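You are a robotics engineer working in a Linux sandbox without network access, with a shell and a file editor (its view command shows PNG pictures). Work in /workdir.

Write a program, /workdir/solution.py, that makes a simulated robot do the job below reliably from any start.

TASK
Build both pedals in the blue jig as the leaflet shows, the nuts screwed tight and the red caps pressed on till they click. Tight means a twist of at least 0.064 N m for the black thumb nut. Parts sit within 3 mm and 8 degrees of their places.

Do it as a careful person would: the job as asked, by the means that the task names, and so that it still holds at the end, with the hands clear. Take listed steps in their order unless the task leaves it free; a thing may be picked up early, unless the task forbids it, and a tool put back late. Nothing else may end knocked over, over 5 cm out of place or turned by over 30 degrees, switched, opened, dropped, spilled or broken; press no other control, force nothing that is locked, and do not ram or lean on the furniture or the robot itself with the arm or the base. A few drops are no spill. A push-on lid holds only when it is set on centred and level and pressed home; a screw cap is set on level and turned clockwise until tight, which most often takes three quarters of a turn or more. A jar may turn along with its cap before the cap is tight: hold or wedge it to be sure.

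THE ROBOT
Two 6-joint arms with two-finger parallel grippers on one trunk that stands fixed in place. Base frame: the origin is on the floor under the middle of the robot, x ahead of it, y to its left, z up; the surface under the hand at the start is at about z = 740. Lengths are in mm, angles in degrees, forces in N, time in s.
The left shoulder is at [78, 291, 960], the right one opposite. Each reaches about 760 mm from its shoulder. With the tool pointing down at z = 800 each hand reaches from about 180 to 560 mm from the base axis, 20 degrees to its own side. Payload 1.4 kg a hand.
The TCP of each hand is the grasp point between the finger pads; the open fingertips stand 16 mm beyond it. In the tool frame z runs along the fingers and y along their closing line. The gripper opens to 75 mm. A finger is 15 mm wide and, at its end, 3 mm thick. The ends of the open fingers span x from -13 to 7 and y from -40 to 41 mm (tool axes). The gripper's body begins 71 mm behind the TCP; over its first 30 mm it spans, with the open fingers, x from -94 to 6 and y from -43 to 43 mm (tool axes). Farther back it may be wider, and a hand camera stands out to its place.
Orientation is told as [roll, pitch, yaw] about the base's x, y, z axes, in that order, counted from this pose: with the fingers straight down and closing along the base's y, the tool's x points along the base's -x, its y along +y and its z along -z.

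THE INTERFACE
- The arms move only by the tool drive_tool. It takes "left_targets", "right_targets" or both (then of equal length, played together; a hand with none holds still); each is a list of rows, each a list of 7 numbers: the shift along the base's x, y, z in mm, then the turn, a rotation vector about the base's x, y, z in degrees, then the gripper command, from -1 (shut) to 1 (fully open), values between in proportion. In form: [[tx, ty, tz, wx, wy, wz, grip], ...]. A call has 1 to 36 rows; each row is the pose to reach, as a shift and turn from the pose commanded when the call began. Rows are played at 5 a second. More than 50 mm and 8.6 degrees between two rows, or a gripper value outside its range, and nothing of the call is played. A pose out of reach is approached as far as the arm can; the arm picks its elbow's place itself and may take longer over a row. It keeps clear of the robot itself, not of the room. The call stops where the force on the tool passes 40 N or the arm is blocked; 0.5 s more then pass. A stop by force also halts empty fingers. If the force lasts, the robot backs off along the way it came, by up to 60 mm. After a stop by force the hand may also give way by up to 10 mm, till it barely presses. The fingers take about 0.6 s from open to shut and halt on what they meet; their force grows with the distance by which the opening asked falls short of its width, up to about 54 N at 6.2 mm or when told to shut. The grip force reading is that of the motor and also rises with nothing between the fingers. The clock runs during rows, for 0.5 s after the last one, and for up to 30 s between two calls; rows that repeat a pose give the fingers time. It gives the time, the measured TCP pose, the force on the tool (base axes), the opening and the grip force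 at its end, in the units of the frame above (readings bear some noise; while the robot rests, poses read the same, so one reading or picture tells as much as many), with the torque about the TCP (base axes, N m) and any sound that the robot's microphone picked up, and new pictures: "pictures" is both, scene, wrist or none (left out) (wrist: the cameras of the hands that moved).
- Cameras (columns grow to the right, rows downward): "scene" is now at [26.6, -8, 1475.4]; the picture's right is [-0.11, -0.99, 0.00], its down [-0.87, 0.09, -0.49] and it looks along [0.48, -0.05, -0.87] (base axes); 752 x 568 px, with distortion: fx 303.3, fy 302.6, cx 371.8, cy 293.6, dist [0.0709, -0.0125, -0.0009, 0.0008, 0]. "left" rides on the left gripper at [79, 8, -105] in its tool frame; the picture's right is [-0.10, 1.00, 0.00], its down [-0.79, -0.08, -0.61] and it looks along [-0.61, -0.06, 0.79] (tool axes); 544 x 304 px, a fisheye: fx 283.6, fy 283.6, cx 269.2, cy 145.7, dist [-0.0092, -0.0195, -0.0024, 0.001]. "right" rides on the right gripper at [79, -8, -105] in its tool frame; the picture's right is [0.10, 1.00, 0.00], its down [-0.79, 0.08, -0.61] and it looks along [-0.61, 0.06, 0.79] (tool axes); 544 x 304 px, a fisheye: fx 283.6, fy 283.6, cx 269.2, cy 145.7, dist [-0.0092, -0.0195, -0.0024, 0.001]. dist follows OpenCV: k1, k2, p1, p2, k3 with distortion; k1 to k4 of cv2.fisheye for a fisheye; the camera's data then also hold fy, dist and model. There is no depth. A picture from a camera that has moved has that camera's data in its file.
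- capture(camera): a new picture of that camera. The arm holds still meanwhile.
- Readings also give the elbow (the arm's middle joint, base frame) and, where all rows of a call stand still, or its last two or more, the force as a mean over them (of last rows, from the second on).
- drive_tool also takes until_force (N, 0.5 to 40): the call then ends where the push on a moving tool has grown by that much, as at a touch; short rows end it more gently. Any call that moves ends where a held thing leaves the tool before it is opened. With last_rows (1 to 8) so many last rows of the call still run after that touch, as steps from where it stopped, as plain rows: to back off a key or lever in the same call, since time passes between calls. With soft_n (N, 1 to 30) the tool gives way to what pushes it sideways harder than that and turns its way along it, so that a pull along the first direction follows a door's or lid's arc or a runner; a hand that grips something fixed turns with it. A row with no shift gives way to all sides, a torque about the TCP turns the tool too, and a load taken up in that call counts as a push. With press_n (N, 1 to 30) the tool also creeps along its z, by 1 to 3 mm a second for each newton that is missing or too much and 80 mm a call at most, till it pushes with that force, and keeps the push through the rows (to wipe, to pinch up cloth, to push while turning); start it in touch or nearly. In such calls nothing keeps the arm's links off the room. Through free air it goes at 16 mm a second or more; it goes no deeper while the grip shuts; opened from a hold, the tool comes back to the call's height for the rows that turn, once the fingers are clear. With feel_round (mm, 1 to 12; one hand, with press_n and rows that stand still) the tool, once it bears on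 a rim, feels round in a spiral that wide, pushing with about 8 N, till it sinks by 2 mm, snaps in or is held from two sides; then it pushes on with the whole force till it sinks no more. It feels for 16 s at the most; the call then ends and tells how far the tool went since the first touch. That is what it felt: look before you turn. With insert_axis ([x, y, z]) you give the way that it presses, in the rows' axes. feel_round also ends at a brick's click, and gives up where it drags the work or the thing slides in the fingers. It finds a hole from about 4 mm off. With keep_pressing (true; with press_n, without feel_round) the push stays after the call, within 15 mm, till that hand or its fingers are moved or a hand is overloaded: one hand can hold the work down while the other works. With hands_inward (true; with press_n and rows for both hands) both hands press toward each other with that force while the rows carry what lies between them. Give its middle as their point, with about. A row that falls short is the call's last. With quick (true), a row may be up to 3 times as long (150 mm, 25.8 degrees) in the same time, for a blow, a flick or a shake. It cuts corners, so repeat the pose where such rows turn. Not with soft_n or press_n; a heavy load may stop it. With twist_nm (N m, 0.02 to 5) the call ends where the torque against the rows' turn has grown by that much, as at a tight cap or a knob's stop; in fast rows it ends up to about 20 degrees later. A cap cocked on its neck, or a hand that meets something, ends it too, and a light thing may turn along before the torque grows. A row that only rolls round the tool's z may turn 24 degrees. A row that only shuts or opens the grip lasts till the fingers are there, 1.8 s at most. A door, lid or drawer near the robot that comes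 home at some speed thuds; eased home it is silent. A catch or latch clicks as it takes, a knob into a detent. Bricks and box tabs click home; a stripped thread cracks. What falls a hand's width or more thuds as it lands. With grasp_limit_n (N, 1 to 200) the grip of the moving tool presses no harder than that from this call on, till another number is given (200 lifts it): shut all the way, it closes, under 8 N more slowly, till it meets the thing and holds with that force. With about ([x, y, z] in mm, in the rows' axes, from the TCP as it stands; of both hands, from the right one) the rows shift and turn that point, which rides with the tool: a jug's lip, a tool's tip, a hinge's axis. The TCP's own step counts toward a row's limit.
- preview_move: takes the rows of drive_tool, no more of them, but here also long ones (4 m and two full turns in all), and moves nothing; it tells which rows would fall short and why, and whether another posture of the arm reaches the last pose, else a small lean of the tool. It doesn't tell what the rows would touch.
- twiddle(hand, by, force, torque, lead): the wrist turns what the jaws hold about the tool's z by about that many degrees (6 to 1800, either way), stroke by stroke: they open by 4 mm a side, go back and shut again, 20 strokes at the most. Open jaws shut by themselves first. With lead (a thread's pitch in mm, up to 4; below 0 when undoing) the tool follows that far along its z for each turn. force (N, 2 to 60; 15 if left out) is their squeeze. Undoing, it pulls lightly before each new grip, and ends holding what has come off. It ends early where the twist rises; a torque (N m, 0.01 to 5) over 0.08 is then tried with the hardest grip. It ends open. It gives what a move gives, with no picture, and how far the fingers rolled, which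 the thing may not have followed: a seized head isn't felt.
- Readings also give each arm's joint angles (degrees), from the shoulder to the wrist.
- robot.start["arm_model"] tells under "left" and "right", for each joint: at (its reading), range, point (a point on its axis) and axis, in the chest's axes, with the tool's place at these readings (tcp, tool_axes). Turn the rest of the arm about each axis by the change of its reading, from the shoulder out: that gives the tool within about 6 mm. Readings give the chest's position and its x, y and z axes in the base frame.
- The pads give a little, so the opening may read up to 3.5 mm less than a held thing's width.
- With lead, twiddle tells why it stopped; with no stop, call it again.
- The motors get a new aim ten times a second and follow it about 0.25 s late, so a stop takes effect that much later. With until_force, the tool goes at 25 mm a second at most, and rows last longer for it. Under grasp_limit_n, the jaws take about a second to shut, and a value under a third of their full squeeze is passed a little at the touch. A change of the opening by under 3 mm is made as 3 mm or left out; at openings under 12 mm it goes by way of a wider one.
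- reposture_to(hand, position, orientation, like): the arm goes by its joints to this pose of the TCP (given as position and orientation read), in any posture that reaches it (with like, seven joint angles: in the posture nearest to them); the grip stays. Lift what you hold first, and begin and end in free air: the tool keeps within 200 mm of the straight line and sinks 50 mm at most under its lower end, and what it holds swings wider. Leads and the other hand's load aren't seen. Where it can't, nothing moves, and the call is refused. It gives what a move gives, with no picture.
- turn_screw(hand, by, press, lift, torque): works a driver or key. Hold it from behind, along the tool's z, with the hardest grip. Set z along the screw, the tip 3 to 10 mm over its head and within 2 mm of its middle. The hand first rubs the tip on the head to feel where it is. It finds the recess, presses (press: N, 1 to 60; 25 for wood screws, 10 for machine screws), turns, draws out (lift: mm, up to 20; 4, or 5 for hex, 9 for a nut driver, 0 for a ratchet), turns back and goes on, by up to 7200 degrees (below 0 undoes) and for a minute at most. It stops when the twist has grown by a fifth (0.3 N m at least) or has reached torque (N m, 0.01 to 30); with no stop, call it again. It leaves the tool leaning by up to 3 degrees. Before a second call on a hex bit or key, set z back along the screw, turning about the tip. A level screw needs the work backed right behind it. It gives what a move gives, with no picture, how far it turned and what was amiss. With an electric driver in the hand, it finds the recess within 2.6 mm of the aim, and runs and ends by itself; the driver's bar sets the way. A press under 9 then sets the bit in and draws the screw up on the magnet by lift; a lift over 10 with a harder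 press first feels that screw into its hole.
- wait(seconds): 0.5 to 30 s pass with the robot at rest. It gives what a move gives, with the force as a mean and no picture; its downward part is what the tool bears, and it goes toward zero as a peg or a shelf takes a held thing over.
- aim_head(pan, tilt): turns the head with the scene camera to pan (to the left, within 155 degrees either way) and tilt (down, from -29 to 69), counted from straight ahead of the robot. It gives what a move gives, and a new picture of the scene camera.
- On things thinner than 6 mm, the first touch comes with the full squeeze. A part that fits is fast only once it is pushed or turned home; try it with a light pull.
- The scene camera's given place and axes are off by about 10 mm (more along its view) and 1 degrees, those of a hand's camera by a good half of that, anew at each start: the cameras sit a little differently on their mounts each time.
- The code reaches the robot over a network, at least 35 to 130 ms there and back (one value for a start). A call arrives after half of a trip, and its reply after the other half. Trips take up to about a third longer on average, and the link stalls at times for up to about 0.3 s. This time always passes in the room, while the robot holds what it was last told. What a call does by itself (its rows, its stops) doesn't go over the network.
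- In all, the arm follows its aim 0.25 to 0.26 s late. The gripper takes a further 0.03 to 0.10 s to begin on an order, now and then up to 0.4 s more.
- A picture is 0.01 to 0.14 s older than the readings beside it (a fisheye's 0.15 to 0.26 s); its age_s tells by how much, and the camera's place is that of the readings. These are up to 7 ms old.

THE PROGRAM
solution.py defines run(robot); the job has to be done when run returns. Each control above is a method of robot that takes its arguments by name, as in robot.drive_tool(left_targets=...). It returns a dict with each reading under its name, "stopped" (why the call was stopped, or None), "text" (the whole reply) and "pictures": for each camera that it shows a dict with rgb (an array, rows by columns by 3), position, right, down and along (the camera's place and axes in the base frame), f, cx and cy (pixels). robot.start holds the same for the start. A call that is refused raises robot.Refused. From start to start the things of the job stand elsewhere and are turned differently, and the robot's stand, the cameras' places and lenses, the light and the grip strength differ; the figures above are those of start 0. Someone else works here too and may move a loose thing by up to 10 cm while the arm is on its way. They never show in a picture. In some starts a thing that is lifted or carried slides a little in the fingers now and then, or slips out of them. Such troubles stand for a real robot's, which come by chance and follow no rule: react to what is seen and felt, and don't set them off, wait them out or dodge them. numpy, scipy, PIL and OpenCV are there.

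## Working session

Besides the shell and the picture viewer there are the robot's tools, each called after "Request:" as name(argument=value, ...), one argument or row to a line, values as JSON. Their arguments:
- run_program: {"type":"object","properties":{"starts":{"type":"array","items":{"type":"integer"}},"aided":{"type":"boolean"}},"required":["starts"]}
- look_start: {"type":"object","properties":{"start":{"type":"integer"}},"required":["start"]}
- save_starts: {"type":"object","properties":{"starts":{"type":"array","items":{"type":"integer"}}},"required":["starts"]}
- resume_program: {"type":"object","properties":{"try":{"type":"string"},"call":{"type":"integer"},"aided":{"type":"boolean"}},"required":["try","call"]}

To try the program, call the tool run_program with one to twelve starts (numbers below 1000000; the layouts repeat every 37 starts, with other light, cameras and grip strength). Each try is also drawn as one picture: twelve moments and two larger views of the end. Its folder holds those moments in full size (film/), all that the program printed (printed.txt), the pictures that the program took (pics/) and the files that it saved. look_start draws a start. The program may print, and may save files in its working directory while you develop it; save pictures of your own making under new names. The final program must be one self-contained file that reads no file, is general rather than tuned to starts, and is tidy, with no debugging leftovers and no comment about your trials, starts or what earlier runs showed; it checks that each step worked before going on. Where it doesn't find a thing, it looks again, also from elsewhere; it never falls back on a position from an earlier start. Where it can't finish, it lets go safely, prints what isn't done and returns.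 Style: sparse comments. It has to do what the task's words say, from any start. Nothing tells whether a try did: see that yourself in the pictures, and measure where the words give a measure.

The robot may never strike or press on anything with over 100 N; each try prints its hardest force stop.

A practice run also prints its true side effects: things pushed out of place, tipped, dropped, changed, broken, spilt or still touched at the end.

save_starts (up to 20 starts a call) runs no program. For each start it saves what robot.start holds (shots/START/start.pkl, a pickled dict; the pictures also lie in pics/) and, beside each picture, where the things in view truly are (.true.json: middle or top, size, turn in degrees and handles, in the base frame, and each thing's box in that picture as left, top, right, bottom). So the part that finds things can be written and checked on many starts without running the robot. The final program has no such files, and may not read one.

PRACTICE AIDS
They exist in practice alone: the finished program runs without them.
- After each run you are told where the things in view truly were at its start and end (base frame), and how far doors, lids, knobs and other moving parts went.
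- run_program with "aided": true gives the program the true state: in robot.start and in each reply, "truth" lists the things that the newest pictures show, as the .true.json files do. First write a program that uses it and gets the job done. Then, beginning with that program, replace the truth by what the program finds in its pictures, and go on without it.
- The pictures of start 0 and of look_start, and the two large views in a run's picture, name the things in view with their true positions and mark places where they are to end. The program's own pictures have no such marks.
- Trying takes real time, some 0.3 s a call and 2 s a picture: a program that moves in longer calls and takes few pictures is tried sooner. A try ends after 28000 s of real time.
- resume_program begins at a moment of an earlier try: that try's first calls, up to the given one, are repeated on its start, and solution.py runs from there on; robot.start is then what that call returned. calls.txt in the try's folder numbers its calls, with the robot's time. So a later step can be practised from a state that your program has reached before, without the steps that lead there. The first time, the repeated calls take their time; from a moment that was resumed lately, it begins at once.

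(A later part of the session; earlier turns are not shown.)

```bash
cd /workdir; cat src/g_find.py; cat dev/hooks.py; cat dev/lib.py
```

```text
ON_END, ON_BACK, ON_SIDE, INVERTED = np.eye(3), turn(Y, 90), turn(X, 90), turn(X, 180)
RESTS = {'body': (ON_END, ON_BACK, ON_SIDE, INVERTED), 'cap': (ON_END, ON_BACK, INVERTED), 'spindle': (ON_END, turn(Y, 93)),
         'reflector': (ON_END, ON_BACK, ON_SIDE), **{kind: (ON_END, ON_BACK) for kind in RINGS}}
SIGHTS = [(0, 0, 100), (0, 0, 150), (-70, 0, 110), (-90, 0, 170), (-30, 100, 110), (-30, -100, 110)]  # in the tool's frame
LOOKS = {'spindle': (MIRROR, STEEL), 'seal': (GREEN,), 'large bearing': (STEEL, DARK), 'body': (ALLOY,),
         'small bearing': (STEEL, ROSE), 'bush': (BRASS,), 'nut': (BLACK,), 'cap': (RED,), 'reflector': (AMBER,)}


def unlikeness(colour, stuffs):
    """Squared distance of tints from the shades that these stuffs take on."""
    misses = []
    for stuff in stuffs:
        lit, shaded = tint(COLOURS[stuff])
        hue = 0.055 + 0.09 * np.linalg.norm(lit[1:]) ** 1.5
        tolerance = np.array([0.4, hue, 1.2 * hue])
        offset, way = (colour - shaded) / tolerance, (lit - shaded) / tolerance
        share = np.clip(offset @ way / (way @ way + 1e-6), -0.2, 1.2)
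        misses.append(((offset - share[..., None] * way) ** 2).sum(-1))
    return np.min(misses, 0)


def within(points, margin=0.0):
    return ((points[..., :2] > AREA[0] - margin) & (points[..., :2] < AREA[1] + margin)).all(-1)


def floor_at(point):
    if abs(point[0] - JIG_X) < 32 and abs(point[1]) < 125:
        return JIG_TOP
    return 0.0 if BOARD_X[0] < point[0] < BOARD_X[1] and BOARD_Y[0] < point[1] < BOARD_Y[1] else -THICKNESS


def evidence(view, known, kind):
    """For each pixel: does it show a thing of this kind (1) or not (-1)? Where something known may hide one, 0."""
    uv = np.stack(np.meshgrid(*(np.arange(0.5, n, 2) for n in view.size)), -1)
    ground = view.at_height(uv, -THICKNESS)
    near = view.inside(uv) & within(ground, 110) & (ground[..., 0] > AREA[0, 0] + 3)
    stuff = np.full(near.shape, FINGER)
    stuff[near] = trace(view, known + view.riders, view.rays(uv[near]))[2]
    twins = unlikeness(tint(COLOURS), LOOKS[kind]).min(1) < 10
    twins[[OTHER, WOOD, MAT]], twins[FINGER] = False, True
    hidden, doubtful = (cv2.resize(cv2.dilate(mask.astype(np.uint8), np.ones((grow, grow))), view.rgb.shape[1::-1]) > 0
                        for mask, grow in ((~np.isin(stuff, (OTHER, WOOD, MAT, BLUE)), 1), (twins[stuff], 3)))
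    colour = tint(cv2.GaussianBlur(view.image, (0, 0), 0.6)) - view.cast
    votes = np.tanh((np.minimum(unlikeness(colour, (WOOD, MAT)), 14) - unlikeness(colour, LOOKS[kind])) / 5)
    return np.where(doubtful, 0, np.where(hidden, np.maximum(votes, 0), votes)).astype(np.float32)


class Silhouette:
    """A kind of part as convex pieces, to be matched with the evidence of some views."""

    def __init__(self, kind, views, votes):
        pieces, a = [], np.radians(np.arange(0, 360, 30))
        for solid in SHAPES[kind]:
            if isinstance(solid, Block):
                pieces.append(solid.corners)
            else:
                pieces += [np.vstack([np.c_[r * np.cos(a), r * np.sin(a), z + 0 * a] for r, z in solid.profile[k:k + 2]])
                           for k in np.flatnonzero(solid.z1 > solid.z0)]
        self.points, self.cuts = np.vstack(pieces), np.cumsum([len(piece) for piece in pieces])[:-1]
        self.middle = (self.points.min(0) + self.points.max(0)) / 2
        self.radius = np.linalg.norm(self.points - self.middle, axis=1).max()
        self.kind, self.views, self.votes = kind, views, votes

    def resting(self, place, R, floor):
        offsets = (self.points - self.middle) @ R.T
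        return Pose(np.r_[place[:2], floor - offsets[:, 2].min()] - R @ self.middle, R)

    def draw(self, view, pose):
        """A patch that adds up the evidence inside the outline, less that just around it; and its corner in the picture."""
        uv = view.project(pose @ self.points)
        corner = np.floor(uv.min(0)).astype(int) - 5
        mask = np.zeros(np.minimum(np.ceil(uv.max(0)).astype(int) - corner + 6, 500)[::-1], np.uint8)
        for piece in np.split(np.round((uv - corner) * 16).astype(np.int32), self.cuts):
            cv2.fillConvexPoly(mask, cv2.convexHull(piece), 1, 8, 4)
        return mask, corner

    def scale(self, view, pose):
        return (np.linalg.norm(pose @ self.middle - view.camera.p) / view.f[0] / self.radius) ** 2 * (1 if view.fisheye else 0.4)

    def score(self, pose):
        total = 0.0
        for view, votes in zip(self.views, self.votes):
            mask, corner = self.draw(view, pose)
            total += float((patch(votes, corner, mask.shape[::-1]) * mask).sum()) * self.scale(view, pose)
        return total

    def merit(self, known, thing):
        """How well the thing's edges, outline and shading agree with the views."""
        inside, outside, area, misses = 0.0, 0.0, 1.0, [np.zeros(1)]
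        for view, votes in zip(self.views, self.votes):
            mask, corner = self.draw(view, thing.pose)
            seen = patch(votes, corner, mask.shape[::-1])
            inside += (seen * mask).sum()
            outside += (np.maximum(seen, 0) * (cv2.dilate(mask, np.ones((9, 9))) - cv2.dilate(mask, np.ones((3, 3))))).sum()
            area += (np.abs(seen) * mask).sum()
            uv = np.argwhere(cv2.erode(mask, np.ones((3, 3))))[::3, ::-1] + corner
            uv = uv[view.inside(uv)]
            _, colour, _, owner = trace(view, [thing] + known + view.riders, view.rays(uv))
            miss = (tint(sample(view.image, uv)) - tint(colour))[owner == 0, 0]
            misses += [miss - np.median(miss)] if len(miss) else []
        thing.parts = thing.found, (inside - outside) / area, np.minimum(np.concatenate(misses) ** 2, 1).mean() #DEV
        return thing.found + 0.6 * (inside - outside) / area - 2 * np.minimum(np.concatenate(misses) ** 2, 1).mean()

    def guesses(self, place, reach):
        """For each way of resting, the best place nearby; best first."""
        steps = np.linspace(-reach, reach, 31)
        shifts = np.stack(np.meshgrid(steps, steps, [0.0]), -1).reshape(-1, 3)
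        floors = {floor_at(place + self.radius * d) for d in (X, -X, Y, -Y)}
        found = []
        for rest, floor in itertools.product(RESTS[self.kind], floors):
            upright = abs(rest[2, 2]) > 0.9
            for yaw in range(0, SYMMETRY.get(self.kind, 1) if upright else 360, 6 if self.kind == 'spindle' else 12):
                pose, total = self.resting(place, turn(Z, yaw) @ rest, floor), 0.0
                for view, votes in zip(self.views, self.votes):
                    mask, corner = self.draw(view, pose)
                    moves = view.project(pose @ self.middle + shifts) - view.project(pose @ self.middle)
                    wide = int(min(np.abs(moves).max(), 150)) + 2
                    sums = cv2.matchTemplate(patch(votes, corner - wide, np.add(mask.shape[::-1], 2 * wide)), mask.astype(np.float32), cv2.TM_CCORR)
                    total = total + sample(sums, moves + wide)[:, 0] * self.scale(view, pose)
                found.append((total.max(), pose.shifted(shifts[total.argmax()])))
        return sorted(found, key=lambda guess: -guess[0])

    def climb(self, pose):
        rng, score = np.random.default_rng(0), self.score(pose)
        for size in np.geomspace(1, 0.15, 260):
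            step = rng.standard_normal(6) * (rng.random(6) < 0.5) * size * (2.5, 2.5, 2.5, 0.1, 0.1, 0.1)
            other = pose.turned(rot(step[3:]), pose @ self.middle).shifted(step[:3])
            better = self.score(other)
            if better > score:
                pose, score = other, better
        return score, pose


def patch(image, corner, size):
    out = np.zeros(size[::-1], np.float32)
    low, high = np.maximum(corner, 0), np.minimum(np.add(corner, size), image.shape[::-1])
    if (high > low).all():
        out[low[1] - corner[1]:high[1] - corner[1], low[0] - corner[0]:high[0] - corner[0]] = image[low[1]:high[1], low[0]:high[0]]
    return out


def sightings(view, votes, kind):
    """Places where a view shows something of about the right colour and size; likeliest first."""
    shape = Silhouette(kind, [], [])
    height = min(shape.middle[2], 25) - 6
    ground = np.stack(np.meshgrid(*(np.arange(a - 80, b + 80, 2.0) for a, b in AREA.T), [height], indexing='ij'), -1)[:, :, 0]
    uv = view.project(ground)
    flat = np.maximum(sample(votes, uv)[..., 0], 0) * view.inside(uv)
    size = min(shape.radius, 40) / 2
    peaks = cv2.GaussianBlur(flat, (0, 0), 0.6 * size) - 1.3 * cv2.GaussianBlur(flat, (0, 0), 1.6 * size)
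    tops = np.argwhere((peaks == cv2.dilate(peaks, np.ones((2 * int(size) + 3,) * 2))) & (peaks > 0.03) & within(ground))
    return sorted(((float(peaks[i, j]), ground[i, j]) for i, j in tops), key=lambda top: -top[0])


def find_board(cell, picture):
    """The board's pose in the base frame, from the blue jig and then all edges; None where it does not show."""
    given = camera_pose(picture)
    view = View(picture, given)
    blue = cv2.morphologyEx((tint(view.image)[..., 1:] < (-0.25, -0.15)).all(2).astype(np.uint8), cv2.MORPH_CLOSE, np.ones((5, 5)))
    count, labels, stats, _ = cv2.connectedComponentsWithStats(blue)
    for k in 1 + np.argsort(-stats[1:, cv2.CC_STAT_AREA])[:4]:
        points = view.at_height(np.argwhere(labels == k)[:, ::-1], TABLE_HEIGHT + THICKNESS + JIG_TOP - 4)[:, :2]
        middle, sides, yaw = cv2.minAreaRect(points.astype(np.float32))
        if 170 < max(sides) < 300 and min(sides) < 130:
            base = Pose((*middle, TABLE_HEIGHT + THICKNESS), turn(Z, wrap(yaw + 90 * (sides[0] > sides[1]), 180))) @ Pose(-X * JIG_X)
            seen = View(picture, base.inv() @ given, cov=hinged(base.local(given.p) * -1 + X * JIG_X, (12, 12, 15), (1.5, 1.5, 2.5)))
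            search(seen, [cell.board], seen)
            balance(seen, [cell.board])
            fit([seen], cell.scene(), [seen], reaches=(5, 3, 2, 2))
            if cell.board.found > 0.45:
                R = turn(Z, (given @ seen.pose.inv()).yaw)
                return Pose((*(given.p - R @ seen.pose.p)[:2], TABLE_HEIGHT + THICKNESS), R), seen
    return None, None


def overview(cell):
    """A view from the head, with both hands out of the way."""
    for hand in cell.hands:
        cell.park(hand)
    for pan, tilt in ((0, 58), (-15, 50), (15, 66)):
        base, view = find_board(cell, cell.robot.aim_head(pan=pan, tilt=tilt)['pictures']['scene'])
        if view:
            view.riders = [cell.shelf] + [hand.body() for hand in cell.hands]
            return base, view
    raise Trouble('the board with the jig is not to be seen')


def vantage(cell, point, taken=(), hands=None):
    """A hand and a pose from which its camera sees the point and much of the board, and not as the views taken did."""
    R = np.array([attitude(heading, tilt) for heading in range(-120, 121, 15) for tilt in range(-20, 41, 10)])
    marks, options = np.array([solid.centre for solid in cell.board.solids if solid.radius < 100]), []
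    for hand, sight in itertools.product(hands or cell.hands, SIGHTS):
        p = point - R @ sight
        eye = p + R @ hand.mount.p
        local = (marks - eye[:, None]) @ (R @ hand.mount.R)
        shown = ((np.abs(local[..., :2]) < local[..., 2:] * (1.1, 0.45)).all(2) * 250 / np.linalg.norm(local, axis=2)).sum(1)
        cost = hand.reach(p, R)[1] + awkwardness(R) / 2 + 5 / (1 + shown / 3)
        cost += np.linalg.norm(eye - point, axis=1) / 60 + np.linalg.norm(p - hand.pose.p, axis=1) / 300 + hand.parked
        for view in taken:
            cost += 8 * np.exp(7 * (unit(eye - point) @ unit(view.camera.p - point) - 1))
        options += [(cost[k], hand, Pose(p[k], R[k])) for k in np.flatnonzero(np.isfinite(cost))]
    room, solid, best = Room(cell.obstacles()), Room(cell.scene()).points - point, (np.inf, None, None)
    for cost, hand, pose in sorted(options, key=lambda option: option[0]):
        if cost < best[0] and room.clearance(pose, hand.shape(FULL_GAP)) > 8:
            way = unit(pose @ hand.mount.p - point)
            hiding = (solid @ way > 15) & (np.linalg.norm(np.cross(solid, way), axis=1) < 14)
            best = min(best, (cost + min(hiding.sum() / 20, 4), hand, pose), key=lambda option: option[0])
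    if best[1] is None:
        raise Trouble('no hand can look at that place')
    return best[1:]


def glance(cell, point, taken=(), hands=None):
    hand, pose = vantage(cell, point, taken, hands)
    cell.travel(hand, pose, FULL_GAP)
    return cell.look(hand)


def candidates(known, kind, views, place):
    """Things of this kind, posed near the place, that could explain the views; each with its merit, the best first."""
    shape = Silhouette(kind, views, [evidence(view, known, kind) for view in views])
    poses, found = [], []
    for _, pose in shape.guesses(place, 30):
        if len(poses) < 7 and all(angle(pose.axis, other.axis) > 35 or kind in SYMMETRY and abs(pose.R[:, 1] @ other.R[:, 1]) < 0.8
                                  for other in poses):
            poses.append(pose)
    for pose in poses:
        pose = shape.climb(pose)[1]
        thing = Thing(kind, SHAPES[kind], pose, hinged(pose.R @ shape.middle, 2.5, 6))
        fit(views, known + [thing], [thing], only=[thing], reaches=(5, 4, 3, 2))
        found.append((shape.merit(known, thing), thing))
    return sorted(found, key=lambda pair: -pair[0])


def inspect(cell, part, place, views=()):
    """Looks at a place from several sides, and takes what lies there for the part if it fits."""
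    views, place = [view for view in views if view.fisheye and view.good], np.r_[place[:2], floor_at(place) + 10]
    taken, best = list(views), None
    while len(taken) < 4:
        taken.append(glance(cell, place, taken))
        views += taken[-1:] * taken[-1].good
        if len(views) < 2:
            continue
        (merit, best), *others = candidates(cell.scene(), part.kind, views, place)
        either_way = part.kind in RINGS or part.kind == 'reflector'
        turned = [(m, angle(other.pose.axis, best.pose.axis)) for m, other in others]
        lead = merit - max([m for m, a in turned if 25 < a < (155 if either_way else 181)], default=-9)
        say('  inspect', part.kind, f1(place), '->', f1(best.pose.p), f1(best.pose.axis), 'merit %.2f (%.2f %.2f %.2f) lead %.2f' % (merit, *best.parts, lead)) #DEV
        if merit < 0.05 or merit > 0.45 and lead > 0.1:
            break
        place = best.pose @ best.skin.mean(0)
    if best is None or merit < 0.3 or best.found < 0.3:
        return False
    pose = best.pose
    if pose.axis[2] > 0.997 and part.kind not in SYMMETRY:
        pose = Pose(pose.p)
    part.put(pose, hinged(pose.R @ best.skin.mean(0), 0.8, 1.5))
    part.trusted, part.traced, part.misses, part.rise = True, True, 0, 24
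    return True


def hunt(cell, part, view=None):
    """Finds a part: where it was last, then from the head, then all over the bench."""
    part.trusted, tried = False, []

    def views():
        if part.traced:
            last = part.pose @ part.skin.mean(0)
            yield glance(cell, np.r_[np.clip(last[:2], *AREA), floor_at(last) + 10]), [last]
        yield view or overview(cell)[1], []
        for x, y in itertools.product((60, 240, -60), (-90, 90, -280, 280)):
            with contextlib.suppress(Trouble):
                yield glance(cell, np.array([x, y, 0.0])), []

    for seen, places in views():
        sighted = sightings(seen, evidence(seen, cell.scene(), part.kind), part.kind)[:3]
        say('  hunt', part.kind, [('%.2f' % s, f1(p[:2])) for s, p in sighted]) #DEV
        for place in places + [place for _, place in sighted]:
            if all(np.linalg.norm((place - other)[:2]) > 22 for other in tried):
                tried.append(place)
                with contextlib.suppress(Trouble):
                    if inspect(cell, part, place, [seen]):
                        return
    raise Trouble('a %s is not to be found' % part.kind)
import pickle, time as _time
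LOG=[]; _T0=_time.time()
def f1(v): return '['+' '.join('%.1f'%a for a in np.ravel(v))+']'
def f6(e): return f1(e[:3])+f1(np.degrees(e[3:]))
def say(*a):
    with open('log.txt','a') as f: print(*a,file=f)
def note(tag,hand,view,expected,found,free,poses):
    n=len(LOG); cell=hand.cell
    rec=dict(n=n,side=hand.side,png=cv2.imencode('.png',view.rgb)[1],lens=(view.f,view.c,view.dist,view.fisheye),pose=(view.pose.p,view.pose.R),expected=(expected.p,expected.R),mount=(view.mount.p,view.mount.R),cov=view.cov,gap=hand.gap,
        read=(hand.read.p,hand.read.R),q=hand.q,slack=hand.slack,base=(cell.base.p,cell.base.R),found=found,call=cell.robot.n,
        parts=[(t.kind,t.pose.p,t.pose.R,t.hand is not None,t.trusted,t in free,t.cov,poses[free.index(t)].p if t in free else None,poses[free.index(t)].R if t in free else None) for t in cell.parts if t.trusted],
        stats=[(t.kind,t.done,t.shown,t.found) for t in cell.parts if t.trusted])
    LOG.append(n); pickle.dump(rec,open('look_%03d.pkl'%n,'wb'))
    say('  #%d c%d %s %d %.2f e%s'%(n,cell.robot.n,hand.side[0],len(view.miss),found,f6(view.pose.minus(expected))),*['| %s %d %.2f d%s'%(t.kind,t.shown,t.found,f6(t.pose.minus(p))) for t,p in zip(free,poses)])
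class Counted:
    def __init__(s,robot,n=0,start=None): s._r=robot; s.time=0; s.n=n; s.start=start or robot.start; s.Refused=robot.Refused; s.spent={}
    def __getattr__(s,name):
        f=getattr(s._r,name)
        def call(**k):
            t0=_time.time(); s.n+=1; s.last=f(**k); s.time=s.last.get('time',s.time); s.spent[name]=s.spent.get(name,0)+_time.time()-t0
            with open('replies.pkl','ab') as o: pickle.dump((s.n,name,k,{a:b for a,b in s.last.items() if a not in('pictures',)}),o)
            for l in s.last.get('text','').split('\n'):
                if any(w in l for w in('heard','out of reach','leant','left the')): say('  TEXT c%d'%s.n,l[:200])
            return s.last
        return call
import io as _io, sys as _sys
class _P(pickle.Pickler):
    def persistent_id(s,o):
        if isinstance(o,Counted): return ('robot',)
        if isinstance(o,type) and o.__name__=='Refused': return ('refused',)
        if isinstance(o,type) and globals().get(o.__name__) is o: return ('class',o.__name__)
        if isinstance(o,list):
            for k,v in SHAPES.items():
                if o is v: return ('shape',k)
    def reducer_override(s,o):
        if isinstance(o,(Block,Turned)): o.outlines={}
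        if isinstance(o,Hand): o.shapes={}
        return NotImplemented
def stamp(c): return '(c%d t%.0f r%.0f)'%(c.robot.n,c.robot.time,_time.time()-_T0)
def checkpoint(c,extra=None):
    n=c.robot.n
    with open('state_%03d.pkl'%n,'wb') as f: _P(f).dump((n,len(LOG),c,extra))
    say('== checkpoint',stamp(c),{k:round(v) for k,v in c.robot.spent.items()})
def resume(robot):
    import base64,zlib
    r=Counted(robot)
    class U(pickle.Unpickler):
        def persistent_load(s,p): return r if p[0]=='robot' else robot.Refused if p[0]=='refused' else globals()[p[1]] if p[0]=='class' else SHAPES[p[1]]
    r.n,k,c,extra=U(_io.BytesIO(zlib.decompress(base64.b64decode(STATE)))).load()
    LOG.extend(range(k)); r.last=robot.start
    c.board=Thing('board',board_solids())
    return c
def hd(R): return '(%d,%d)'%(round(np.degrees(np.arctan2(-R[0,1],R[1,1]))),round(np.degrees(np.arctan2(-R[2,0],-R[2,2]))))
def show(l): return '%s%s%s g%s d%.0f to%s'%(l.hand.side[0],hd((l.source@l.grip.pose).R),hd((l.target@l.grip.pose).R),f1(l.grip.point[1:]),l.drop,f1(l.target.p[:2]))
def st(hand,r=None): return 'gap %.1f F%s lag%s'%(hand.gap,f1(hand.force),f1(hand.lag))
import sys,pickle,glob,json,os,time
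for _f in sorted(glob.glob('/workdir/src/[a-y]_*.py')): exec(compile(open(_f).read(),_f,'exec'))
from PIL import Image
np.set_printoptions(precision=2,suppress=True,linewidth=200)
def say(*a): pass
def note(*a): pass
def stamp(*a): return ''
class Fake:
    class Refused(Exception): pass
    def __init__(s,n): s.start=pickle.load(open(f'/workdir/shots/{n}/start.pkl','rb'))
def draw(v,sc=2,crop=None,dots=True):
    im=cv2.resize(v.rgb,None,fx=sc,fy=sc,interpolation=cv2.INTER_CUBIC)
    if dots:
      for u,n,m,w in zip(v.edges.uv,v.edges.normal,v.miss,v.weight):
        c=(0,255,0) if w>.3 and abs(m)<1 else (255,0,255) if w>.3 else (255,0,0)
        cv2.circle(im,tuple(np.round(((u+.5)*sc-.5)*8).astype(int)),9,c,-1,cv2.LINE_AA,3)
    if v.fisheye: im=im[::-1,::-1]
    if crop: im=im[int(crop[1]*sc):int(crop[3]*sc),int(crop[0]*sc):int(crop[2]*sc)]
    return np.ascontiguousarray(im)
def sheet(ims,cols,f='/workdir/pics/a.png'):
    w=max(i.shape[1] for i in ims);h=max(i.shape[0] for i in ims)
    M=Image.new('RGB',(w*min(cols,len(ims)),h*((len(ims)+cols-1)//cols)))
    for k,i in enumerate(ims): M.paste(Image.fromarray(np.ascontiguousarray(i)),(k%cols*w,k//cols*h))
    M.save(f)
def hd(R): return round(np.degrees(np.arctan2(-R[0,1],R[1,1]))),round(np.degrees(np.arctan2(-R[2,0],-R[2,2])))
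def f1(v): return '['+' '.join('%.1f'%a for a in np.ravel(v))+']'
def f6(e): return f1(e[:3])+f1(np.degrees(e[3:]))
class FH:
    pass
def rundir(n): return sorted(glob.glob('/workdir/runs/%03d_*'%n))[0] if isinstance(n,int) else '/workdir/runs/'+n
def load(run,n):
    """-> view, things (board first), record"""
    r=pickle.load(open(rundir(run)+'/look_%03d.pkl'%n,'rb'))
    f,c,d,fe=r['lens']; h=FH(); h.pose=Pose(*r['pose'])
    rgb=r['rgb'] if 'rgb' in r else cv2.imdecode(r['png'],1)
    v=View(dict(rgb=rgb,f=f[0],fy=f[1],cx=c[0],cy=c[1],dist=d,model='fisheye' if fe else ''),h.pose,Pose(*r['mount']),r['cov'],h)
    fg=Thing('fingers',finger_solids(r['gap'])); fg.hand=h; fg.trusted=False; v.riders=[fg]
    T=[Thing('board',board_solids())]
    for k,p,R,inh,tr,free,cov,p0,R0 in r['parts']:
        t=Thing(k,SHAPES[k],Pose(p,R),cov); t.hand=h if inh else None; t.trusted=tr; t.free=free; t.before=Pose(p0,R0) if free else None; T.append(t)
    T[0].free=False
    return v,T,r
def zoom(v,pt,half=45,sc=5,dots=True):
    u=v.project(pt); x,y=(v.size-1-u) if v.fisheye else u
    x=np.clip(x,half,v.size[0]-half); y=np.clip(y,half,v.size[1]-half)
    return draw(v,sc,(int(x-half),int(y-half),int(x+half),int(y+half)),dots)
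def replies(run):
    out=[]
    with open(rundir(run)+'/replies.pkl','rb') as f:
        while 1:
            try: out.append(pickle.load(f))
            except EOFError: return out
def origin(n):
    lb=[t['centre'] for c in ('scene','left','right') for t in json.load(open(f'/workdir/shots/{n%37}/pics/000_{c}.true.json'))['things'] if t['name']=='large pedal bearing']
    O=np.mean(np.unique(lb,axis=0),0); O[2]=752; return O
def true_bodies(n):
    th={tuple(t['centre']):t for c in ('scene','left','right') for t in json.load(open(f'/workdir/shots/{n%37}/pics/000_{c}.true.json'))['things'] if t['name']=='pedal body'}
    return [(np.array(k)-origin(n),t['yaw'],t['tilt']) for k,t in th.items()]
def state(run,n):
    import io
    class R: n=0; time=0; Refused=Fake.Refused
    r=R()
    class U(pickle.Unpickler):
        def persistent_load(s,p): return r if p[0]=='robot' else Fake.Refused if p[0]=='refused' else globals()[p[1]] if p[0]=='class' else SHAPES[p[1]]
    return U(open(rundir(run)+'/state_%03d.pkl'%n,'rb')).load()[2]
```

```bash
cd /workdir; grep -n -A75 'STAGED DROP seal' runs/022_start0/log.txt | cut -c1-190 | head -130
```

```text
75:STAGED DROP seal [90.3 84.4 174.6] k 4/9 (c80 t177 r218)
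76-  raised: the seal slipped out of the fingers
77-TROUBLE the seal slipped out of the fingers (c82 t179 r220)
78-  #29 c84 l 749 0.91 e[-0.1 -1.0 0.0][-0.1 -0.1 -0.1]
79-  hunt seal [('0.24', '[91.0 80.0]')]
80-  #30 c86 l 773 0.91 e[0.0 1.0 0.3][0.1 -0.0 0.1]
81-  inspect seal [89.5 84.0 10.0] -> [90.4 83.1 0.2] [0.0 -0.0 1.0] merit 0.82 (0.79 0.21 0.05) lead 0.27
82-route seal l(-135,-15)(-135,-15) g[0.0 2.0] d0 to[149.8 64.0] 6.4  (c86 t188 r242)
83-pick seal [90.4 83.1 0.2] l(-135,-15)(-135,-15) g[0.0 2.0] d0 to[149.8 64.0] (c86 t188 r242)
84-  #31 c88 l 897 0.90 e[-0.0 0.0 0.1][-0.2 0.2 -0.1] | seal 59 0.88 d[0.2 0.2 0.1][0.3 -0.6 0.0]
85-    missing? body [48.0 -182.1 0.2] 26 0.09 1
86-  #32 c90 l 854 0.89 e[0.1 0.1 0.3][-0.1 0.0 -0.0] | seal 66 0.59 d[0.1 -0.1 -0.0][0.3 -0.1 0.0]
87-    miss -0.6 0.8 1.9 [-0.6 0.2 -0.0] gap 33.1 F[-0.9 0.8 3.2] lag[0.0 0.8 1.7]
88-  shut gap 18.2 F[-0.1 0.9 1.0] lag[0.5 0.3 0.9]
89-  raised: the fingers did not get the seal
90-TROUBLE the fingers did not get the seal (c93 t210 r264)
91-  #33 c95 l 749 0.87 e[0.1 -0.8 -0.1][0.0 -0.1 -0.0]
92-  hunt seal [('0.24', '[91.0 80.0]')]
93-  #34 c97 l 778 0.92 e[-0.0 1.1 -0.0][0.2 -0.0 0.1]
94-  inspect seal [90.8 83.2 10.0] -> [90.5 83.3 0.2] [0.0 -0.0 1.0] merit 0.82 (0.78 0.21 0.04) lead 0.24
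95-route seal r(-15,30)(30,30) g[0.0 2.0] d8 to[149.8 64.0] 6.9  (c97 t219 r289)
96-pick seal [90.5 83.3 0.2] r(-15,30)(30,30) g[0.0 2.0] d8 to[149.8 64.0] (c97 t219 r289)
97-  #35 c100 r 902 0.90 e[-1.0 -1.0 -1.3][-0.4 0.2 0.1] | seal 73 0.83 d[0.1 0.2 0.0][-0.1 0.4 0.0]
98-  #36 c102 r 857 0.82 e[1.0 -1.9 0.2][-0.0 -0.0 -0.1] | seal 71 0.65 d[0.0 -0.2 0.0][0.0 -0.0 -0.0]
99-    miss 0.1 -1.0 2.3 [-0.2 -0.4 -0.1] gap 32.2 F[-0.3 0.8 3.3] lag[-0.1 0.3 1.9]
100-  shut gap 18.2 F[0.2 -0.3 0.8] lag[0.5 0.1 0.5]
101-  raised: the fingers did not get the seal
102-TROUBLE the fingers did not get the seal (c105 t247 r313)
103-  #37 c107 r 822 0.92 e[-0.5 -0.2 -2.0][-0.2 -0.0 -0.0]
104-  hunt seal [('0.25', '[99.0 86.0]')]
105-  #38 c109 r 601 0.90 e[-1.4 0.3 0.3][0.2 0.3 -0.0]
106-  inspect seal [90.5 83.3 10.0] -> [90.8 83.1 0.1] [0.0 0.0 1.0] merit 0.60 (0.76 0.15 0.12) lead 0.35
107-route seal l(-90,15)(-30,15) g[0.0 2.0] d16 to[149.8 64.0] 8.3  (c109 t253 r364)
108-pick seal [90.8 83.1 0.1] l(-90,15)(-30,15) g[0.0 2.0] d16 to[149.8 64.0] (c109 t253 r456)
109-  #39 c112 l 475 0.84 e[-0.0 -0.4 0.5][-0.2 -0.1 -0.1] | seal 72 0.91 d[-0.1 0.1 0.1][0.3 -0.1 -0.0]
110-  #40 c114 l 519 0.90 e[0.4 0.4 0.2][-0.2 -0.1 0.1] | seal 72 0.94 d[-0.0 -0.2 -0.3][-0.4 -0.1 -0.0]
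111-    miss 0.5 0.2 2.1 [0.5 0.3 0.1] gap 33.1 F[1.0 0.3 2.4] lag[0.1 -0.5 1.8]
112-  shut gap 18.0 F[0.5 -0.1 -0.7] lag[0.1 -0.1 0.4]
113-  raised: the fingers did not get the seal
114-TROUBLE the fingers did not get the seal (c117 t303 r492)
115-  raised: a step failed 4 times
116-RESULT FAILED seal (c117 t303 r492)
117-== checkpoint (c117 t303 r492) {'drive_tool': 185, 'aim_head': 2, 'capture': 72}
118-route seal r(120,-15)(135,-15) g[0.0 2.0] d8 to[149.8 -64.0] 3.3  (c117 t303 r503)
119-pick seal [0.0 -155.0 10.0] r(120,-15)(135,-15) g[0.0 2.0] d8 to[149.8 -64.0] (c117 t303 r503)
120-  #41 c121 r 781 0.85 e[-0.2 -0.9 -0.1][0.5 -0.0 0.2] | seal 61 0.79 d[0.1 -0.0 0.0][0.0 0.0 0.0]
121-  #42 c123 r 740 0.86 e[0.7 -0.5 -0.4][0.3 -0.0 -0.0] | seal 63 0.48 d[0.1 0.1 -0.0][-0.1 -0.0 -0.0]
122-    miss -0.6 0.2 0.9 [0.5 0.3 -0.2] gap 32.9 F[-0.6 -0.9 0.6] lag[-0.8 0.5 1.3]
123-  shut gap 22.1 F[0.6 1.5 -0.1] lag[0.2 -0.3 0.4]
124-  #43 c126 r 753 0.83 e[0.4 -0.4 -0.8][0.1 0.1 -0.1] | seal 52 0.30 d[-0.5 -0.0 -0.3][-0.0 -0.1 -0.0]
125:STAGED DROP seal [129.8 -73.6 156.9] k 9/12 (c127 t331 r528)
126-  TEXT c128 heard: thud
127-  raised: the seal slipped out of the fingers
128-TROUBLE the seal slipped out of the fingers (c129 t333 r530)
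129-  #44 c131 r 649 0.91 e[-0.8 0.2 -0.5][-0.1 -0.0 -0.1]
130-  in seat seal [-18.6 -9.1 133.2] 0.38 69 False
131-  #45 c133 r 932 0.89 e[0.1 -0.2 0.3][-0.2 -0.1 -0.2]
132-  in seat seal [-18.6 -9.1 133.2] 0.38 48 False
133-  #46 c135 r 908 0.65 e[-1.1 -0.3 -0.9][0.3 0.2 -0.2]
134-  in seat seal [-18.6 -9.1 133.2] 0.38 66 False
135-  #47 c137 r 722 0.80 e[-0.5 0.6 -0.3][0.1 -0.0 0.1]
136-  hunt seal [('0.28', '[133.0 -62.0]'), ('0.11', '[93.0 90.0]')]
137-  #48 c139 r 886 0.89 e[0.6 -1.2 0.2][-0.3 0.1 -0.2]
138-  inspect seal [131.2 -73.1 30.0] -> [130.5 -72.4 19.8] [0.0 -0.0 1.0] merit 1.17 (0.78 0.76 0.04) lead 0.59
139-route seal r(0,30)(15,30) g[0.0 2.0] d8 to[149.8 -64.0] 9.6  (c139 t356 r633)
140-pick seal [130.5 -72.4 19.8] r(0,30)(15,30) g[0.0 2.0] d8 to[149.8 -64.0] (c139 t356 r687)
141-  #49 c141 r 877 0.81 e[-0.3 0.4 1.0][0.1 -0.1 0.0] | seal 71 0.84 d[-0.1 0.1 0.1][-1.0 0.5 0.0]
142-  #50 c143 r 759 0.77 e[0.4 0.1 -0.4][0.0 -0.1 -0.0] | seal 54 0.30 d[0.1 -0.1 -0.3][0.3 -1.0 0.0]
143-    miss 2.9 -0.7 3.5 [0.2 0.0 -0.0] gap 33.1 F[0.6 -0.2 3.3] lag[2.4 0.7 3.4]
144-  #51 c145 r 747 0.73 e[0.6 -0.2 -0.0][-0.0 -0.1 -0.1] | seal 51 0.44 d[-0.1 -0.0 -0.0][0.7 0.1 0.0]
145-    miss 6.9 -1.3 2.9 [-0.2 -1.6 -0.2] gap 33.1 F[2.3 1.8 3.7] lag[6.3 2.0 2.5]
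146-  #52 c147 r 743 0.76 e[-0.1 0.4 0.0][-0.0 -0.1 0.1] | seal 51 0.24 d[0.1 -0.1 -0.0][0.0 -0.0 0.0]
147-    miss 5.2 -0.4 2.9 [0.1 -1.4 -0.1] gap 33.1 F[1.7 1.8 2.8] lag[5.2 1.5 2.5]
148-  raised: the fingers did not get the seal
149-TROUBLE the fingers did not get the seal (c149 t397 r721)
150-  #53 c152 r 656 0.90 e[-0.4 0.3 -0.2][0.1 -0.1 -0.1]
151-  in seat seal [-19.4 -8.6 -4.3] 0.41 69 False
152-  #54 c154 r 945 0.90 e[0.3 -0.5 0.4][-0.2 -0.0 -0.0]
153-  in seat seal [-19.4 -8.6 -4.3] 0.41 48 False
154-  #55 c156 r 895 0.65 e[-1.1 -0.1 -0.6][0.2 0.2 -0.1]
155-  in seat seal [-19.4 -8.6 -4.3] 0.41 65 False
156-  #56 c158 r 724 0.80 e[-0.4 0.3 -0.2][0.1 0.0 0.1]
157-  hunt seal [('0.29', '[135.0 -60.0]'), ('0.12', '[91.0 92.0]')]
158-  #57 c160 r 913 0.90 e[0.3 -0.8 0.2][-0.2 0.1 -0.1]
159-  inspect seal [130.4 -72.6 30.0] -> [130.3 -72.3 20.0] [0.0 0.0 1.0] merit 1.22 (0.82 0.78 0.04) lead 0.60
160-route seal l(0,35)(-45,35) g[0.0 2.0] d4 to[149.8 -64.0] 9.2  (c160 t419 r796)
161-pick seal [130.3 -72.3 20.0] l(0,35)(-45,35) g[0.0 2.0] d4 to[149.8 -64.0] (c160 t419 r845)
162-  #58 c163 l 813 0.86 e[-1.1 -0.3 -0.1][0.3 -0.2 -0.2] | seal 71 0.82 d[-0.0 -0.0 -0.1][-0.4 0.1 -0.0]
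163-  #59 c165 l 707 0.72 e[0.8 0.6 0.1][0.0 -0.1 0.1] | seal 63 0.37 d[0.0 -0.2 -0.0][0.0 -0.3 0.0]
164-    miss 0.1 0.2 2.9 [0.1 0.1 0.0] gap 33.1 F[-1.0 -1.0 4.2] lag[0.2 0.2 2.8]
165-  #60 c167 l 703 0.71 e[-0.2 -0.3 0.2][-0.0 0.0 -0.1] | seal 60 0.32 d[-0.0 0.1 0.1][-0.1 0.1 -0.0]
166-    miss 0.2 0.2 2.8 [0.2 -0.1 0.1] gap 33.1 F[1.0 -1.4 5.6] lag[0.6 0.4 2.7]
167-  #61 c169 l 708 0.71 e[-0.1 -0.0 -0.1][0.0 -0.0 -0.0] | seal 65 0.42 d[-0.0 0.0 -0.0][0.0 -0.1 0.0]
168-    miss 0.2 0.2 2.8 [0.2 -0.0 0.1] gap 33.1 F[0.2 -1.6 4.7] lag[0.2 -0.1 2.9]
169-  shut gap 17.8 F[2.4 -2.8 2.8] lag[0.5 -0.2 0.5]
170-  raised: the fingers did not get the seal
171-TROUBLE the fingers did not get the seal (c172 t472 r892)
172-  #62 c174 l 882 0.86 e[0.6 1.2 -1.2][0.1 0.1 0.0]
173-  in seat seal [-19.5 -8.4 -4.1] 0.44 67 False
174-  #63 c176 l 632 0.92 e[-0.4 -0.4 0.1][0.0 -0.2 0.1]
175-  in seat seal [-19.5 -8.4 -4.1] 0.44 47 False
176-  #64 c179 r 877 0.75 e[-1.3 0.9 -0.6][0.1 0.3 -0.1]
177-  in seat seal [-19.5 -8.4 -4.1] 0.44 67 False
178-  #65 c181 r 731 0.81 e[-0.7 1.2 0.4][0.2 -0.0 0.2]
179-  hunt seal [('0.30', '[133.0 -60.0]'), ('0.12', '[91.0 92.0]')]
180-  #66 c183 r 898 0.90 e[1.0 -1.5 -0.2][-0.2 0.0 -0.2]
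181-  inspect seal [130.3 -72.4 30.0] -> [130.2 -71.9 20.1] [0.0 -0.0 1.0] merit 1.19 (0.78 0.78 0.03) lead 0.64
182-route seal r(0,30)(15,30) g[0.0 2.0] d8 to[149.8 -64.0] 10.1  (c183 t496 r959)
183-pick seal [130.2 -71.9 20.1] r(0,30)(15,30) g[0.0 2.0] d8 to[149.8 -64.0] (c183 t496 r983)
184-  #67 c185 r 827 0.81 e[-0.2 0.6 0.4][0.0 -0.0 0.0] | seal 70 0.85 d[0.0 -0.1 -0.1][-0.8 0.4 0.0]
185-  #68 c187 r 809 0.78 e[0.0 0.3 0.6][0.0 -0.1 -0.0] | seal 69 0.34 d[0.0 -0.0 0.1][0.5 -0.0 -0.0]
186-    miss -2.9 1.2 2.6 [-0.6 0.6 -0.0] gap 32.9 F[-5.4 -3.1 9.7] lag[-3.3 -0.6 2.4]
187-  #69 c189 r 812 0.77 e[0.1 0.3 0.6][0.0 -0.1 0.1] | seal 70 0.33 d[-0.0 0.0 -0.0][0.1 -0.3 0.0]
188-    miss -2.8 1.1 2.5 [-0.4 0.6 0.1] gap 32.9 F[-3.1 -0.4 12.5] lag[-3.3 -0.7 2.1]
189-  #70 c191 r 810 0.77 e[-0.2 0.2 0.3][-0.0 -0.1 0.0] | seal 70 0.31 d[-0.1 0.0 -0.1][-0.5 -0.5 0.0]
190-    miss -2.6 0.8 2.6 [0.2 1.2 0.3] gap 32.9 F[-7.1 -2.5 13.0] lag[-2.7 -0.5 2.6]
191-  shut gap 18.7 F[-3.7 -1.7 5.4] lag[1.3 1.6 0.9]
192-  raised: the fingers did not get the seal
193-TROUBLE the fingers did not get the seal (c194 t539 r1019)
194-  raised: a step failed 4 times
195-RESULT FAILED seal (c194 t539 r1019)
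196-== checkpoint (c194 t539 r1019) {'drive_tool': 327, 'aim_head': 2, 'capture': 123}
197-END ['large bearing', 'large bearing', 'bush', 'bush', 'small bearing', 'small bearing', 'nut', 'nut', 'reflector', 'reflector', 'reflector', 'reflector', 'body', 'body', 'cap', 'cap'] (
```

```bash
cd /workdir; grep -h -B3 -A1 '  shut' runs/022_*/log.txt | grep -E 'shut|raised|miss ' | cut -c1-150 | head -120
```

```text
    miss -0.6 -0.4 1.8 [0.2 -0.1 0.0] gap 17.8 F[0.5 0.2 1.3] lag[-0.3 -0.2 1.4]
  shut gap 7.7 F[0.3 0.5 0.1] lag[-0.2 -0.7 0.2]
    miss 0.1 -0.1 0.9 [-0.2 -0.2 -0.3] gap 18.0 F[-1.0 0.3 1.0] lag[0.4 -0.2 0.6]
  shut gap 7.7 F[0.2 -0.5 1.9] lag[0.1 -0.6 0.0]
    miss 0.6 1.5 1.0 [0.1 -0.1 0.2] gap 31.7 F[-0.6 -0.3 0.6] lag[1.3 0.8 1.1]
    miss -0.1 0.5 0.0 [0.1 -0.2 -0.2] gap 31.7 F[0.8 -1.4 -1.0] lag[0.5 0.5 0.2]
  shut gap 22.1 F[-0.6 -0.1 1.0] lag[0.4 0.3 -0.1]
    miss -0.6 0.8 1.9 [-0.6 0.2 -0.0] gap 33.1 F[-0.9 0.8 3.2] lag[0.0 0.8 1.7]
  shut gap 18.2 F[-0.1 0.9 1.0] lag[0.5 0.3 0.9]
  raised: the fingers did not get the seal
    miss 0.1 -1.0 2.3 [-0.2 -0.4 -0.1] gap 32.2 F[-0.3 0.8 3.3] lag[-0.1 0.3 1.9]
  shut gap 18.2 F[0.2 -0.3 0.8] lag[0.5 0.1 0.5]
  raised: the fingers did not get the seal
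    miss 0.5 0.2 2.1 [0.5 0.3 0.1] gap 33.1 F[1.0 0.3 2.4] lag[0.1 -0.5 1.8]
  shut gap 18.0 F[0.5 -0.1 -0.7] lag[0.1 -0.1 0.4]
  raised: the fingers did not get the seal
    miss -0.6 0.2 0.9 [0.5 0.3 -0.2] gap 32.9 F[-0.6 -0.9 0.6] lag[-0.8 0.5 1.3]
  shut gap 22.1 F[0.6 1.5 -0.1] lag[0.2 -0.3 0.4]
    miss 0.2 0.2 2.8 [0.2 -0.1 0.1] gap 33.1 F[1.0 -1.4 5.6] lag[0.6 0.4 2.7]
    miss 0.2 0.2 2.8 [0.2 -0.0 0.1] gap 33.1 F[0.2 -1.6 4.7] lag[0.2 -0.1 2.9]
  shut gap 17.8 F[2.4 -2.8 2.8] lag[0.5 -0.2 0.5]
  raised: the fingers did not get the seal
    miss -2.8 1.1 2.5 [-0.4 0.6 0.1] gap 32.9 F[-3.1 -0.4 12.5] lag[-3.3 -0.7 2.1]
    miss -2.6 0.8 2.6 [0.2 1.2 0.3] gap 32.9 F[-7.1 -2.5 13.0] lag[-2.7 -0.5 2.6]
  shut gap 18.7 F[-3.7 -1.7 5.4] lag[1.3 1.6 0.9]
  raised: the fingers did not get the seal
    miss 0.2 -0.6 0.8 [-0.2 -0.0 -0.1] gap 18.1 F[-0.4 -0.2 1.8] lag[0.1 -0.3 0.2]
  shut gap 7.8 F[-0.3 -0.7 0.2] lag[0.1 0.2 -0.0]
    miss -1.0 -0.3 1.9 [-0.2 0.3 0.0] gap 18.1 F[0.4 0.3 1.1] lag[-1.3 -0.8 1.9]
  shut gap 7.8 F[0.7 0.5 0.2] lag[-0.3 -0.5 0.1]
    miss 0.1 -0.8 0.7 [-0.4 0.1 0.6] gap 19.7 F[-1.2 0.4 0.6] lag[-0.1 -0.4 1.2]
  shut gap 7.8 F[0.1 2.0 0.2] lag[-0.2 -0.8 0.1]
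    miss -0.1 -1.2 0.8 [-0.1 0.1 -0.1] gap 31.9 F[-0.7 1.0 1.7] lag[-0.3 -0.6 1.0]
    miss -0.1 -0.4 -0.2 [-0.2 0.0 -0.1] gap 31.9 F[-0.5 -0.7 -0.1] lag[-0.1 -0.2 -0.1]
  shut gap 22.4 F[-0.5 0.7 -0.3] lag[-0.1 0.6 -0.1]
    miss 0.8 -1.0 2.0 [-0.3 0.3 -0.3] gap 31.6 F[0.3 -0.2 2.6] lag[-0.0 1.2 1.8]
  shut gap 17.8 F[0.3 0.2 0.2] lag[0.0 0.6 0.8]
  raised: the fingers did not get the seal
    miss -0.6 -0.8 2.1 [-0.4 1.1 0.0] gap 32.9 F[0.9 -0.3 1.3] lag[0.0 0.0 0.0]
  shut gap 18.4 F[0.4 -0.1 1.2] lag[0.5 0.1 0.3]
  raised: the fingers did not get the seal
    miss -0.8 -1.1 0.1 [0.3 0.2 0.0] gap 31.3 F[-0.5 -0.8 0.3] lag[-0.2 -0.8 0.2]
    miss -0.2 0.1 0.1 [0.1 0.2 0.1] gap 31.3 F[-1.9 -1.7 0.6] lag[-0.2 -0.0 0.0]
  shut gap 22.1 F[0.7 -0.1 0.7] lag[-0.3 -0.4 0.1]
    miss -1.5 1.0 2.2 [-0.0 -0.9 -0.1] gap 32.7 F[-2.2 3.1 3.2] lag[-0.2 1.8 2.1]
  shut gap 18.6 F[2.9 -2.3 3.9] lag[-2.1 2.2 -0.2]
  raised: the fingers did not get the seal
    miss -0.3 -1.4 2.1 [-0.4 0.0 -0.0] gap 32.9 F[-2.1 -1.8 8.3] lag[0.7 -1.2 2.0]
    miss -0.3 -1.3 1.9 [0.1 0.2 -0.3] gap 32.9 F[-0.1 -2.6 12.2] lag[0.3 -1.1 1.5]
  shut gap 17.8 F[-0.3 -1.0 2.7] lag[-1.1 0.2 0.9]
  raised: the fingers did not get the seal
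    miss -0.0 0.6 1.7 [0.1 -0.0 0.1] gap 32.9 F[-3.1 -1.4 3.8] lag[0.2 0.2 1.0]
  shut gap 18.4 F[-0.3 0.2 1.2] lag[-1.0 -1.3 0.3]
  raised: the fingers did not get the seal
    miss -2.0 -0.3 1.2 [0.5 -0.5 -0.0] gap 18.0 F[0.2 -0.3 1.3] lag[0.2 -0.9 0.8]
  shut gap 7.6 F[0.5 0.7 1.8] lag[0.1 -0.5 0.0]
    miss -0.9 0.2 1.6 [-0.3 0.4 0.0] gap 17.6 F[0.5 0.0 0.4] lag[0.0 -0.6 1.2]
  shut gap 7.6 F[1.7 -0.3 0.4] lag[0.2 0.6 -0.2]
    miss -0.2 0.5 2.7 [-0.4 -0.7 0.4] gap 19.3 F[-5.0 1.2 7.2] lag[0.7 1.4 3.1]
    miss 0.1 0.4 3.0 [-1.0 -1.1 0.6] gap 19.2 F[-2.3 0.5 7.3] lag[0.1 0.8 2.1]
  shut gap 18.6 F[5.0 -1.7 5.2] lag[0.0 0.1 0.5]
  raised: the fingers did not get the spindle
    miss -0.9 -1.0 -2.3 [-0.1 -1.3 0.9] gap 18.0 F[-1.9 0.1 -0.7] lag[-0.1 -0.4 -1.9]
  shut gap 0.0 F[-0.1 0.5 -0.1] lag[0.8 -0.1 -2.3]
  raised: the fingers did not get the spindle
    miss -0.1 -1.4 -0.1 [0.2 -0.3 -0.4] gap 31.8 F[-0.1 0.3 1.5] lag[1.0 -1.2 -0.3]
    miss 0.1 -0.6 0.1 [0.1 -0.4 -0.3] gap 31.8 F[-1.0 0.3 0.3] lag[0.0 0.4 0.1]
  shut gap 22.2 F[-0.7 -1.1 0.5] lag[0.0 0.7 0.2]
    miss -0.2 0.3 2.6 [0.6 0.2 -0.1] gap 33.1 F[-4.1 -0.6 2.5] lag[-0.2 0.8 2.6]
    miss -0.3 0.7 2.7 [0.8 0.4 0.1] gap 33.1 F[6.8 -0.7 1.5] lag[0.5 -0.1 3.4]
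  shut gap 18.1 F[-0.6 -0.5 0.5] lag[1.3 0.2 0.0]
  raised: the fingers did not get the seal
    miss 0.7 -0.4 2.0 [-0.1 -0.1 0.1] gap 32.5 F[0.7 0.1 3.3] lag[0.6 0.2 1.3]
  shut gap 6.1 F[7.8 1.6 0.7] lag[6.9 1.5 0.5]
  raised: the fingers did not get the seal
    miss -0.0 0.4 0.3 [0.1 -0.0 0.0] gap 18.3 F[-0.7 -1.1 1.3] lag[-0.6 0.5 0.4]
  shut gap 7.8 F[0.4 0.3 0.4] lag[-0.1 0.3 0.0]
    miss 0.8 -0.4 1.6 [-0.2 0.1 0.0] gap 18.3 F[-0.6 -1.1 1.4] lag[-0.3 -0.6 1.3]
  shut gap 7.8 F[-0.1 -0.5 -0.2] lag[-0.1 0.3 -0.0]
    miss 0.7 0.1 1.9 [0.2 0.2 -0.0] gap 17.6 F[-1.8 0.0 3.5] lag[0.7 -0.2 1.5]
  shut gap 10.3 F[0.0 0.8 -1.6] lag[0.3 0.0 0.5]
    miss 0.6 -0.7 0.5 [0.1 0.1 0.3] gap 17.6 F[0.3 0.3 0.9] lag[0.6 -0.4 1.0]
  shut gap 7.8 F[-2.7 0.5 -0.1] lag[0.6 -0.2 0.3]
    miss 0.2 -0.6 1.1 [-0.1 -0.0 0.1] gap 31.7 F[-0.2 -1.2 1.0] lag[0.1 -0.7 1.0]
  shut gap 22.3 F[-0.4 0.8 -0.1] lag[0.5 -0.3 0.5]
    miss 0.4 -0.0 2.2 [-0.7 -0.2 0.1] gap 33.0 F[-0.6 -0.9 1.9] lag[0.3 0.2 1.4]
  shut gap 18.1 F[-0.1 -0.1 0.1] lag[1.1 -0.7 0.8]
  raised: the fingers did not get the seal
    miss 0.2 0.0 1.6 [0.2 -0.1 0.0] gap 32.5 F[-0.7 -0.1 1.3] lag[0.7 -1.0 1.7]
  shut gap 17.8 F[0.3 0.2 1.2] lag[0.3 -0.5 0.7]
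  raised: the fingers did not get the seal
    miss 0.6 -1.3 2.5 [-0.7 0.5 -0.0] gap 33.4 F[-0.7 -2.1 2.4] lag[0.4 0.0 1.8]
    miss 0.8 -1.0 2.3 [-0.5 -0.4 -0.1] gap 33.4 F[0.5 3.7 5.2] lag[1.0 0.3 2.1]
  shut gap 18.1 F[0.3 0.9 4.2] lag[0.2 0.5 0.6]
  raised: the fingers did not get the seal
    miss 0.3 1.2 0.2 [0.1 0.0 0.2] gap 30.9 F[-0.8 2.3 0.5] lag[0.8 0.3 0.3]
    miss -0.0 0.1 -0.3 [0.1 0.0 0.2] gap 30.9 F[4.4 -3.4 -0.8] lag[0.2 0.1 -0.3]
  shut gap 22.3 F[0.5 -0.1 0.7] lag[1.1 0.1 0.7]
    miss -0.4 0.6 1.3 [-0.0 -0.1 0.0] gap 33.0 F[-1.7 -0.2 2.9] lag[-1.1 0.4 0.4]
  shut gap 17.8 F[1.4 0.9 1.6] lag[-0.1 0.8 0.1]
  raised: the fingers did not get the seal
    miss -0.1 1.0 2.1 [-0.1 -0.5 -0.1] gap 32.5 F[-1.5 -1.8 6.1] lag[-0.5 0.7 1.5]
  shut gap 18.7 F[-2.6 -1.7 1.4] lag[-0.4 0.8 0.6]
  raised: the fingers did not get the seal
    miss 0.8 1.3 1.3 [-0.2 -0.3 0.0] gap 33.0 F[-2.3 -2.7 2.9] lag[-0.2 0.9 1.3]
    miss 0.8 0.8 1.4 [-0.1 -0.2 0.1] gap 33.0 F[-0.7 1.2 3.7] lag[0.4 1.0 1.3]
  shut gap 18.1 F[-2.3 -2.4 1.4] lag[-0.0 -0.1 0.5]
  raised: the fingers did not get the seal
```

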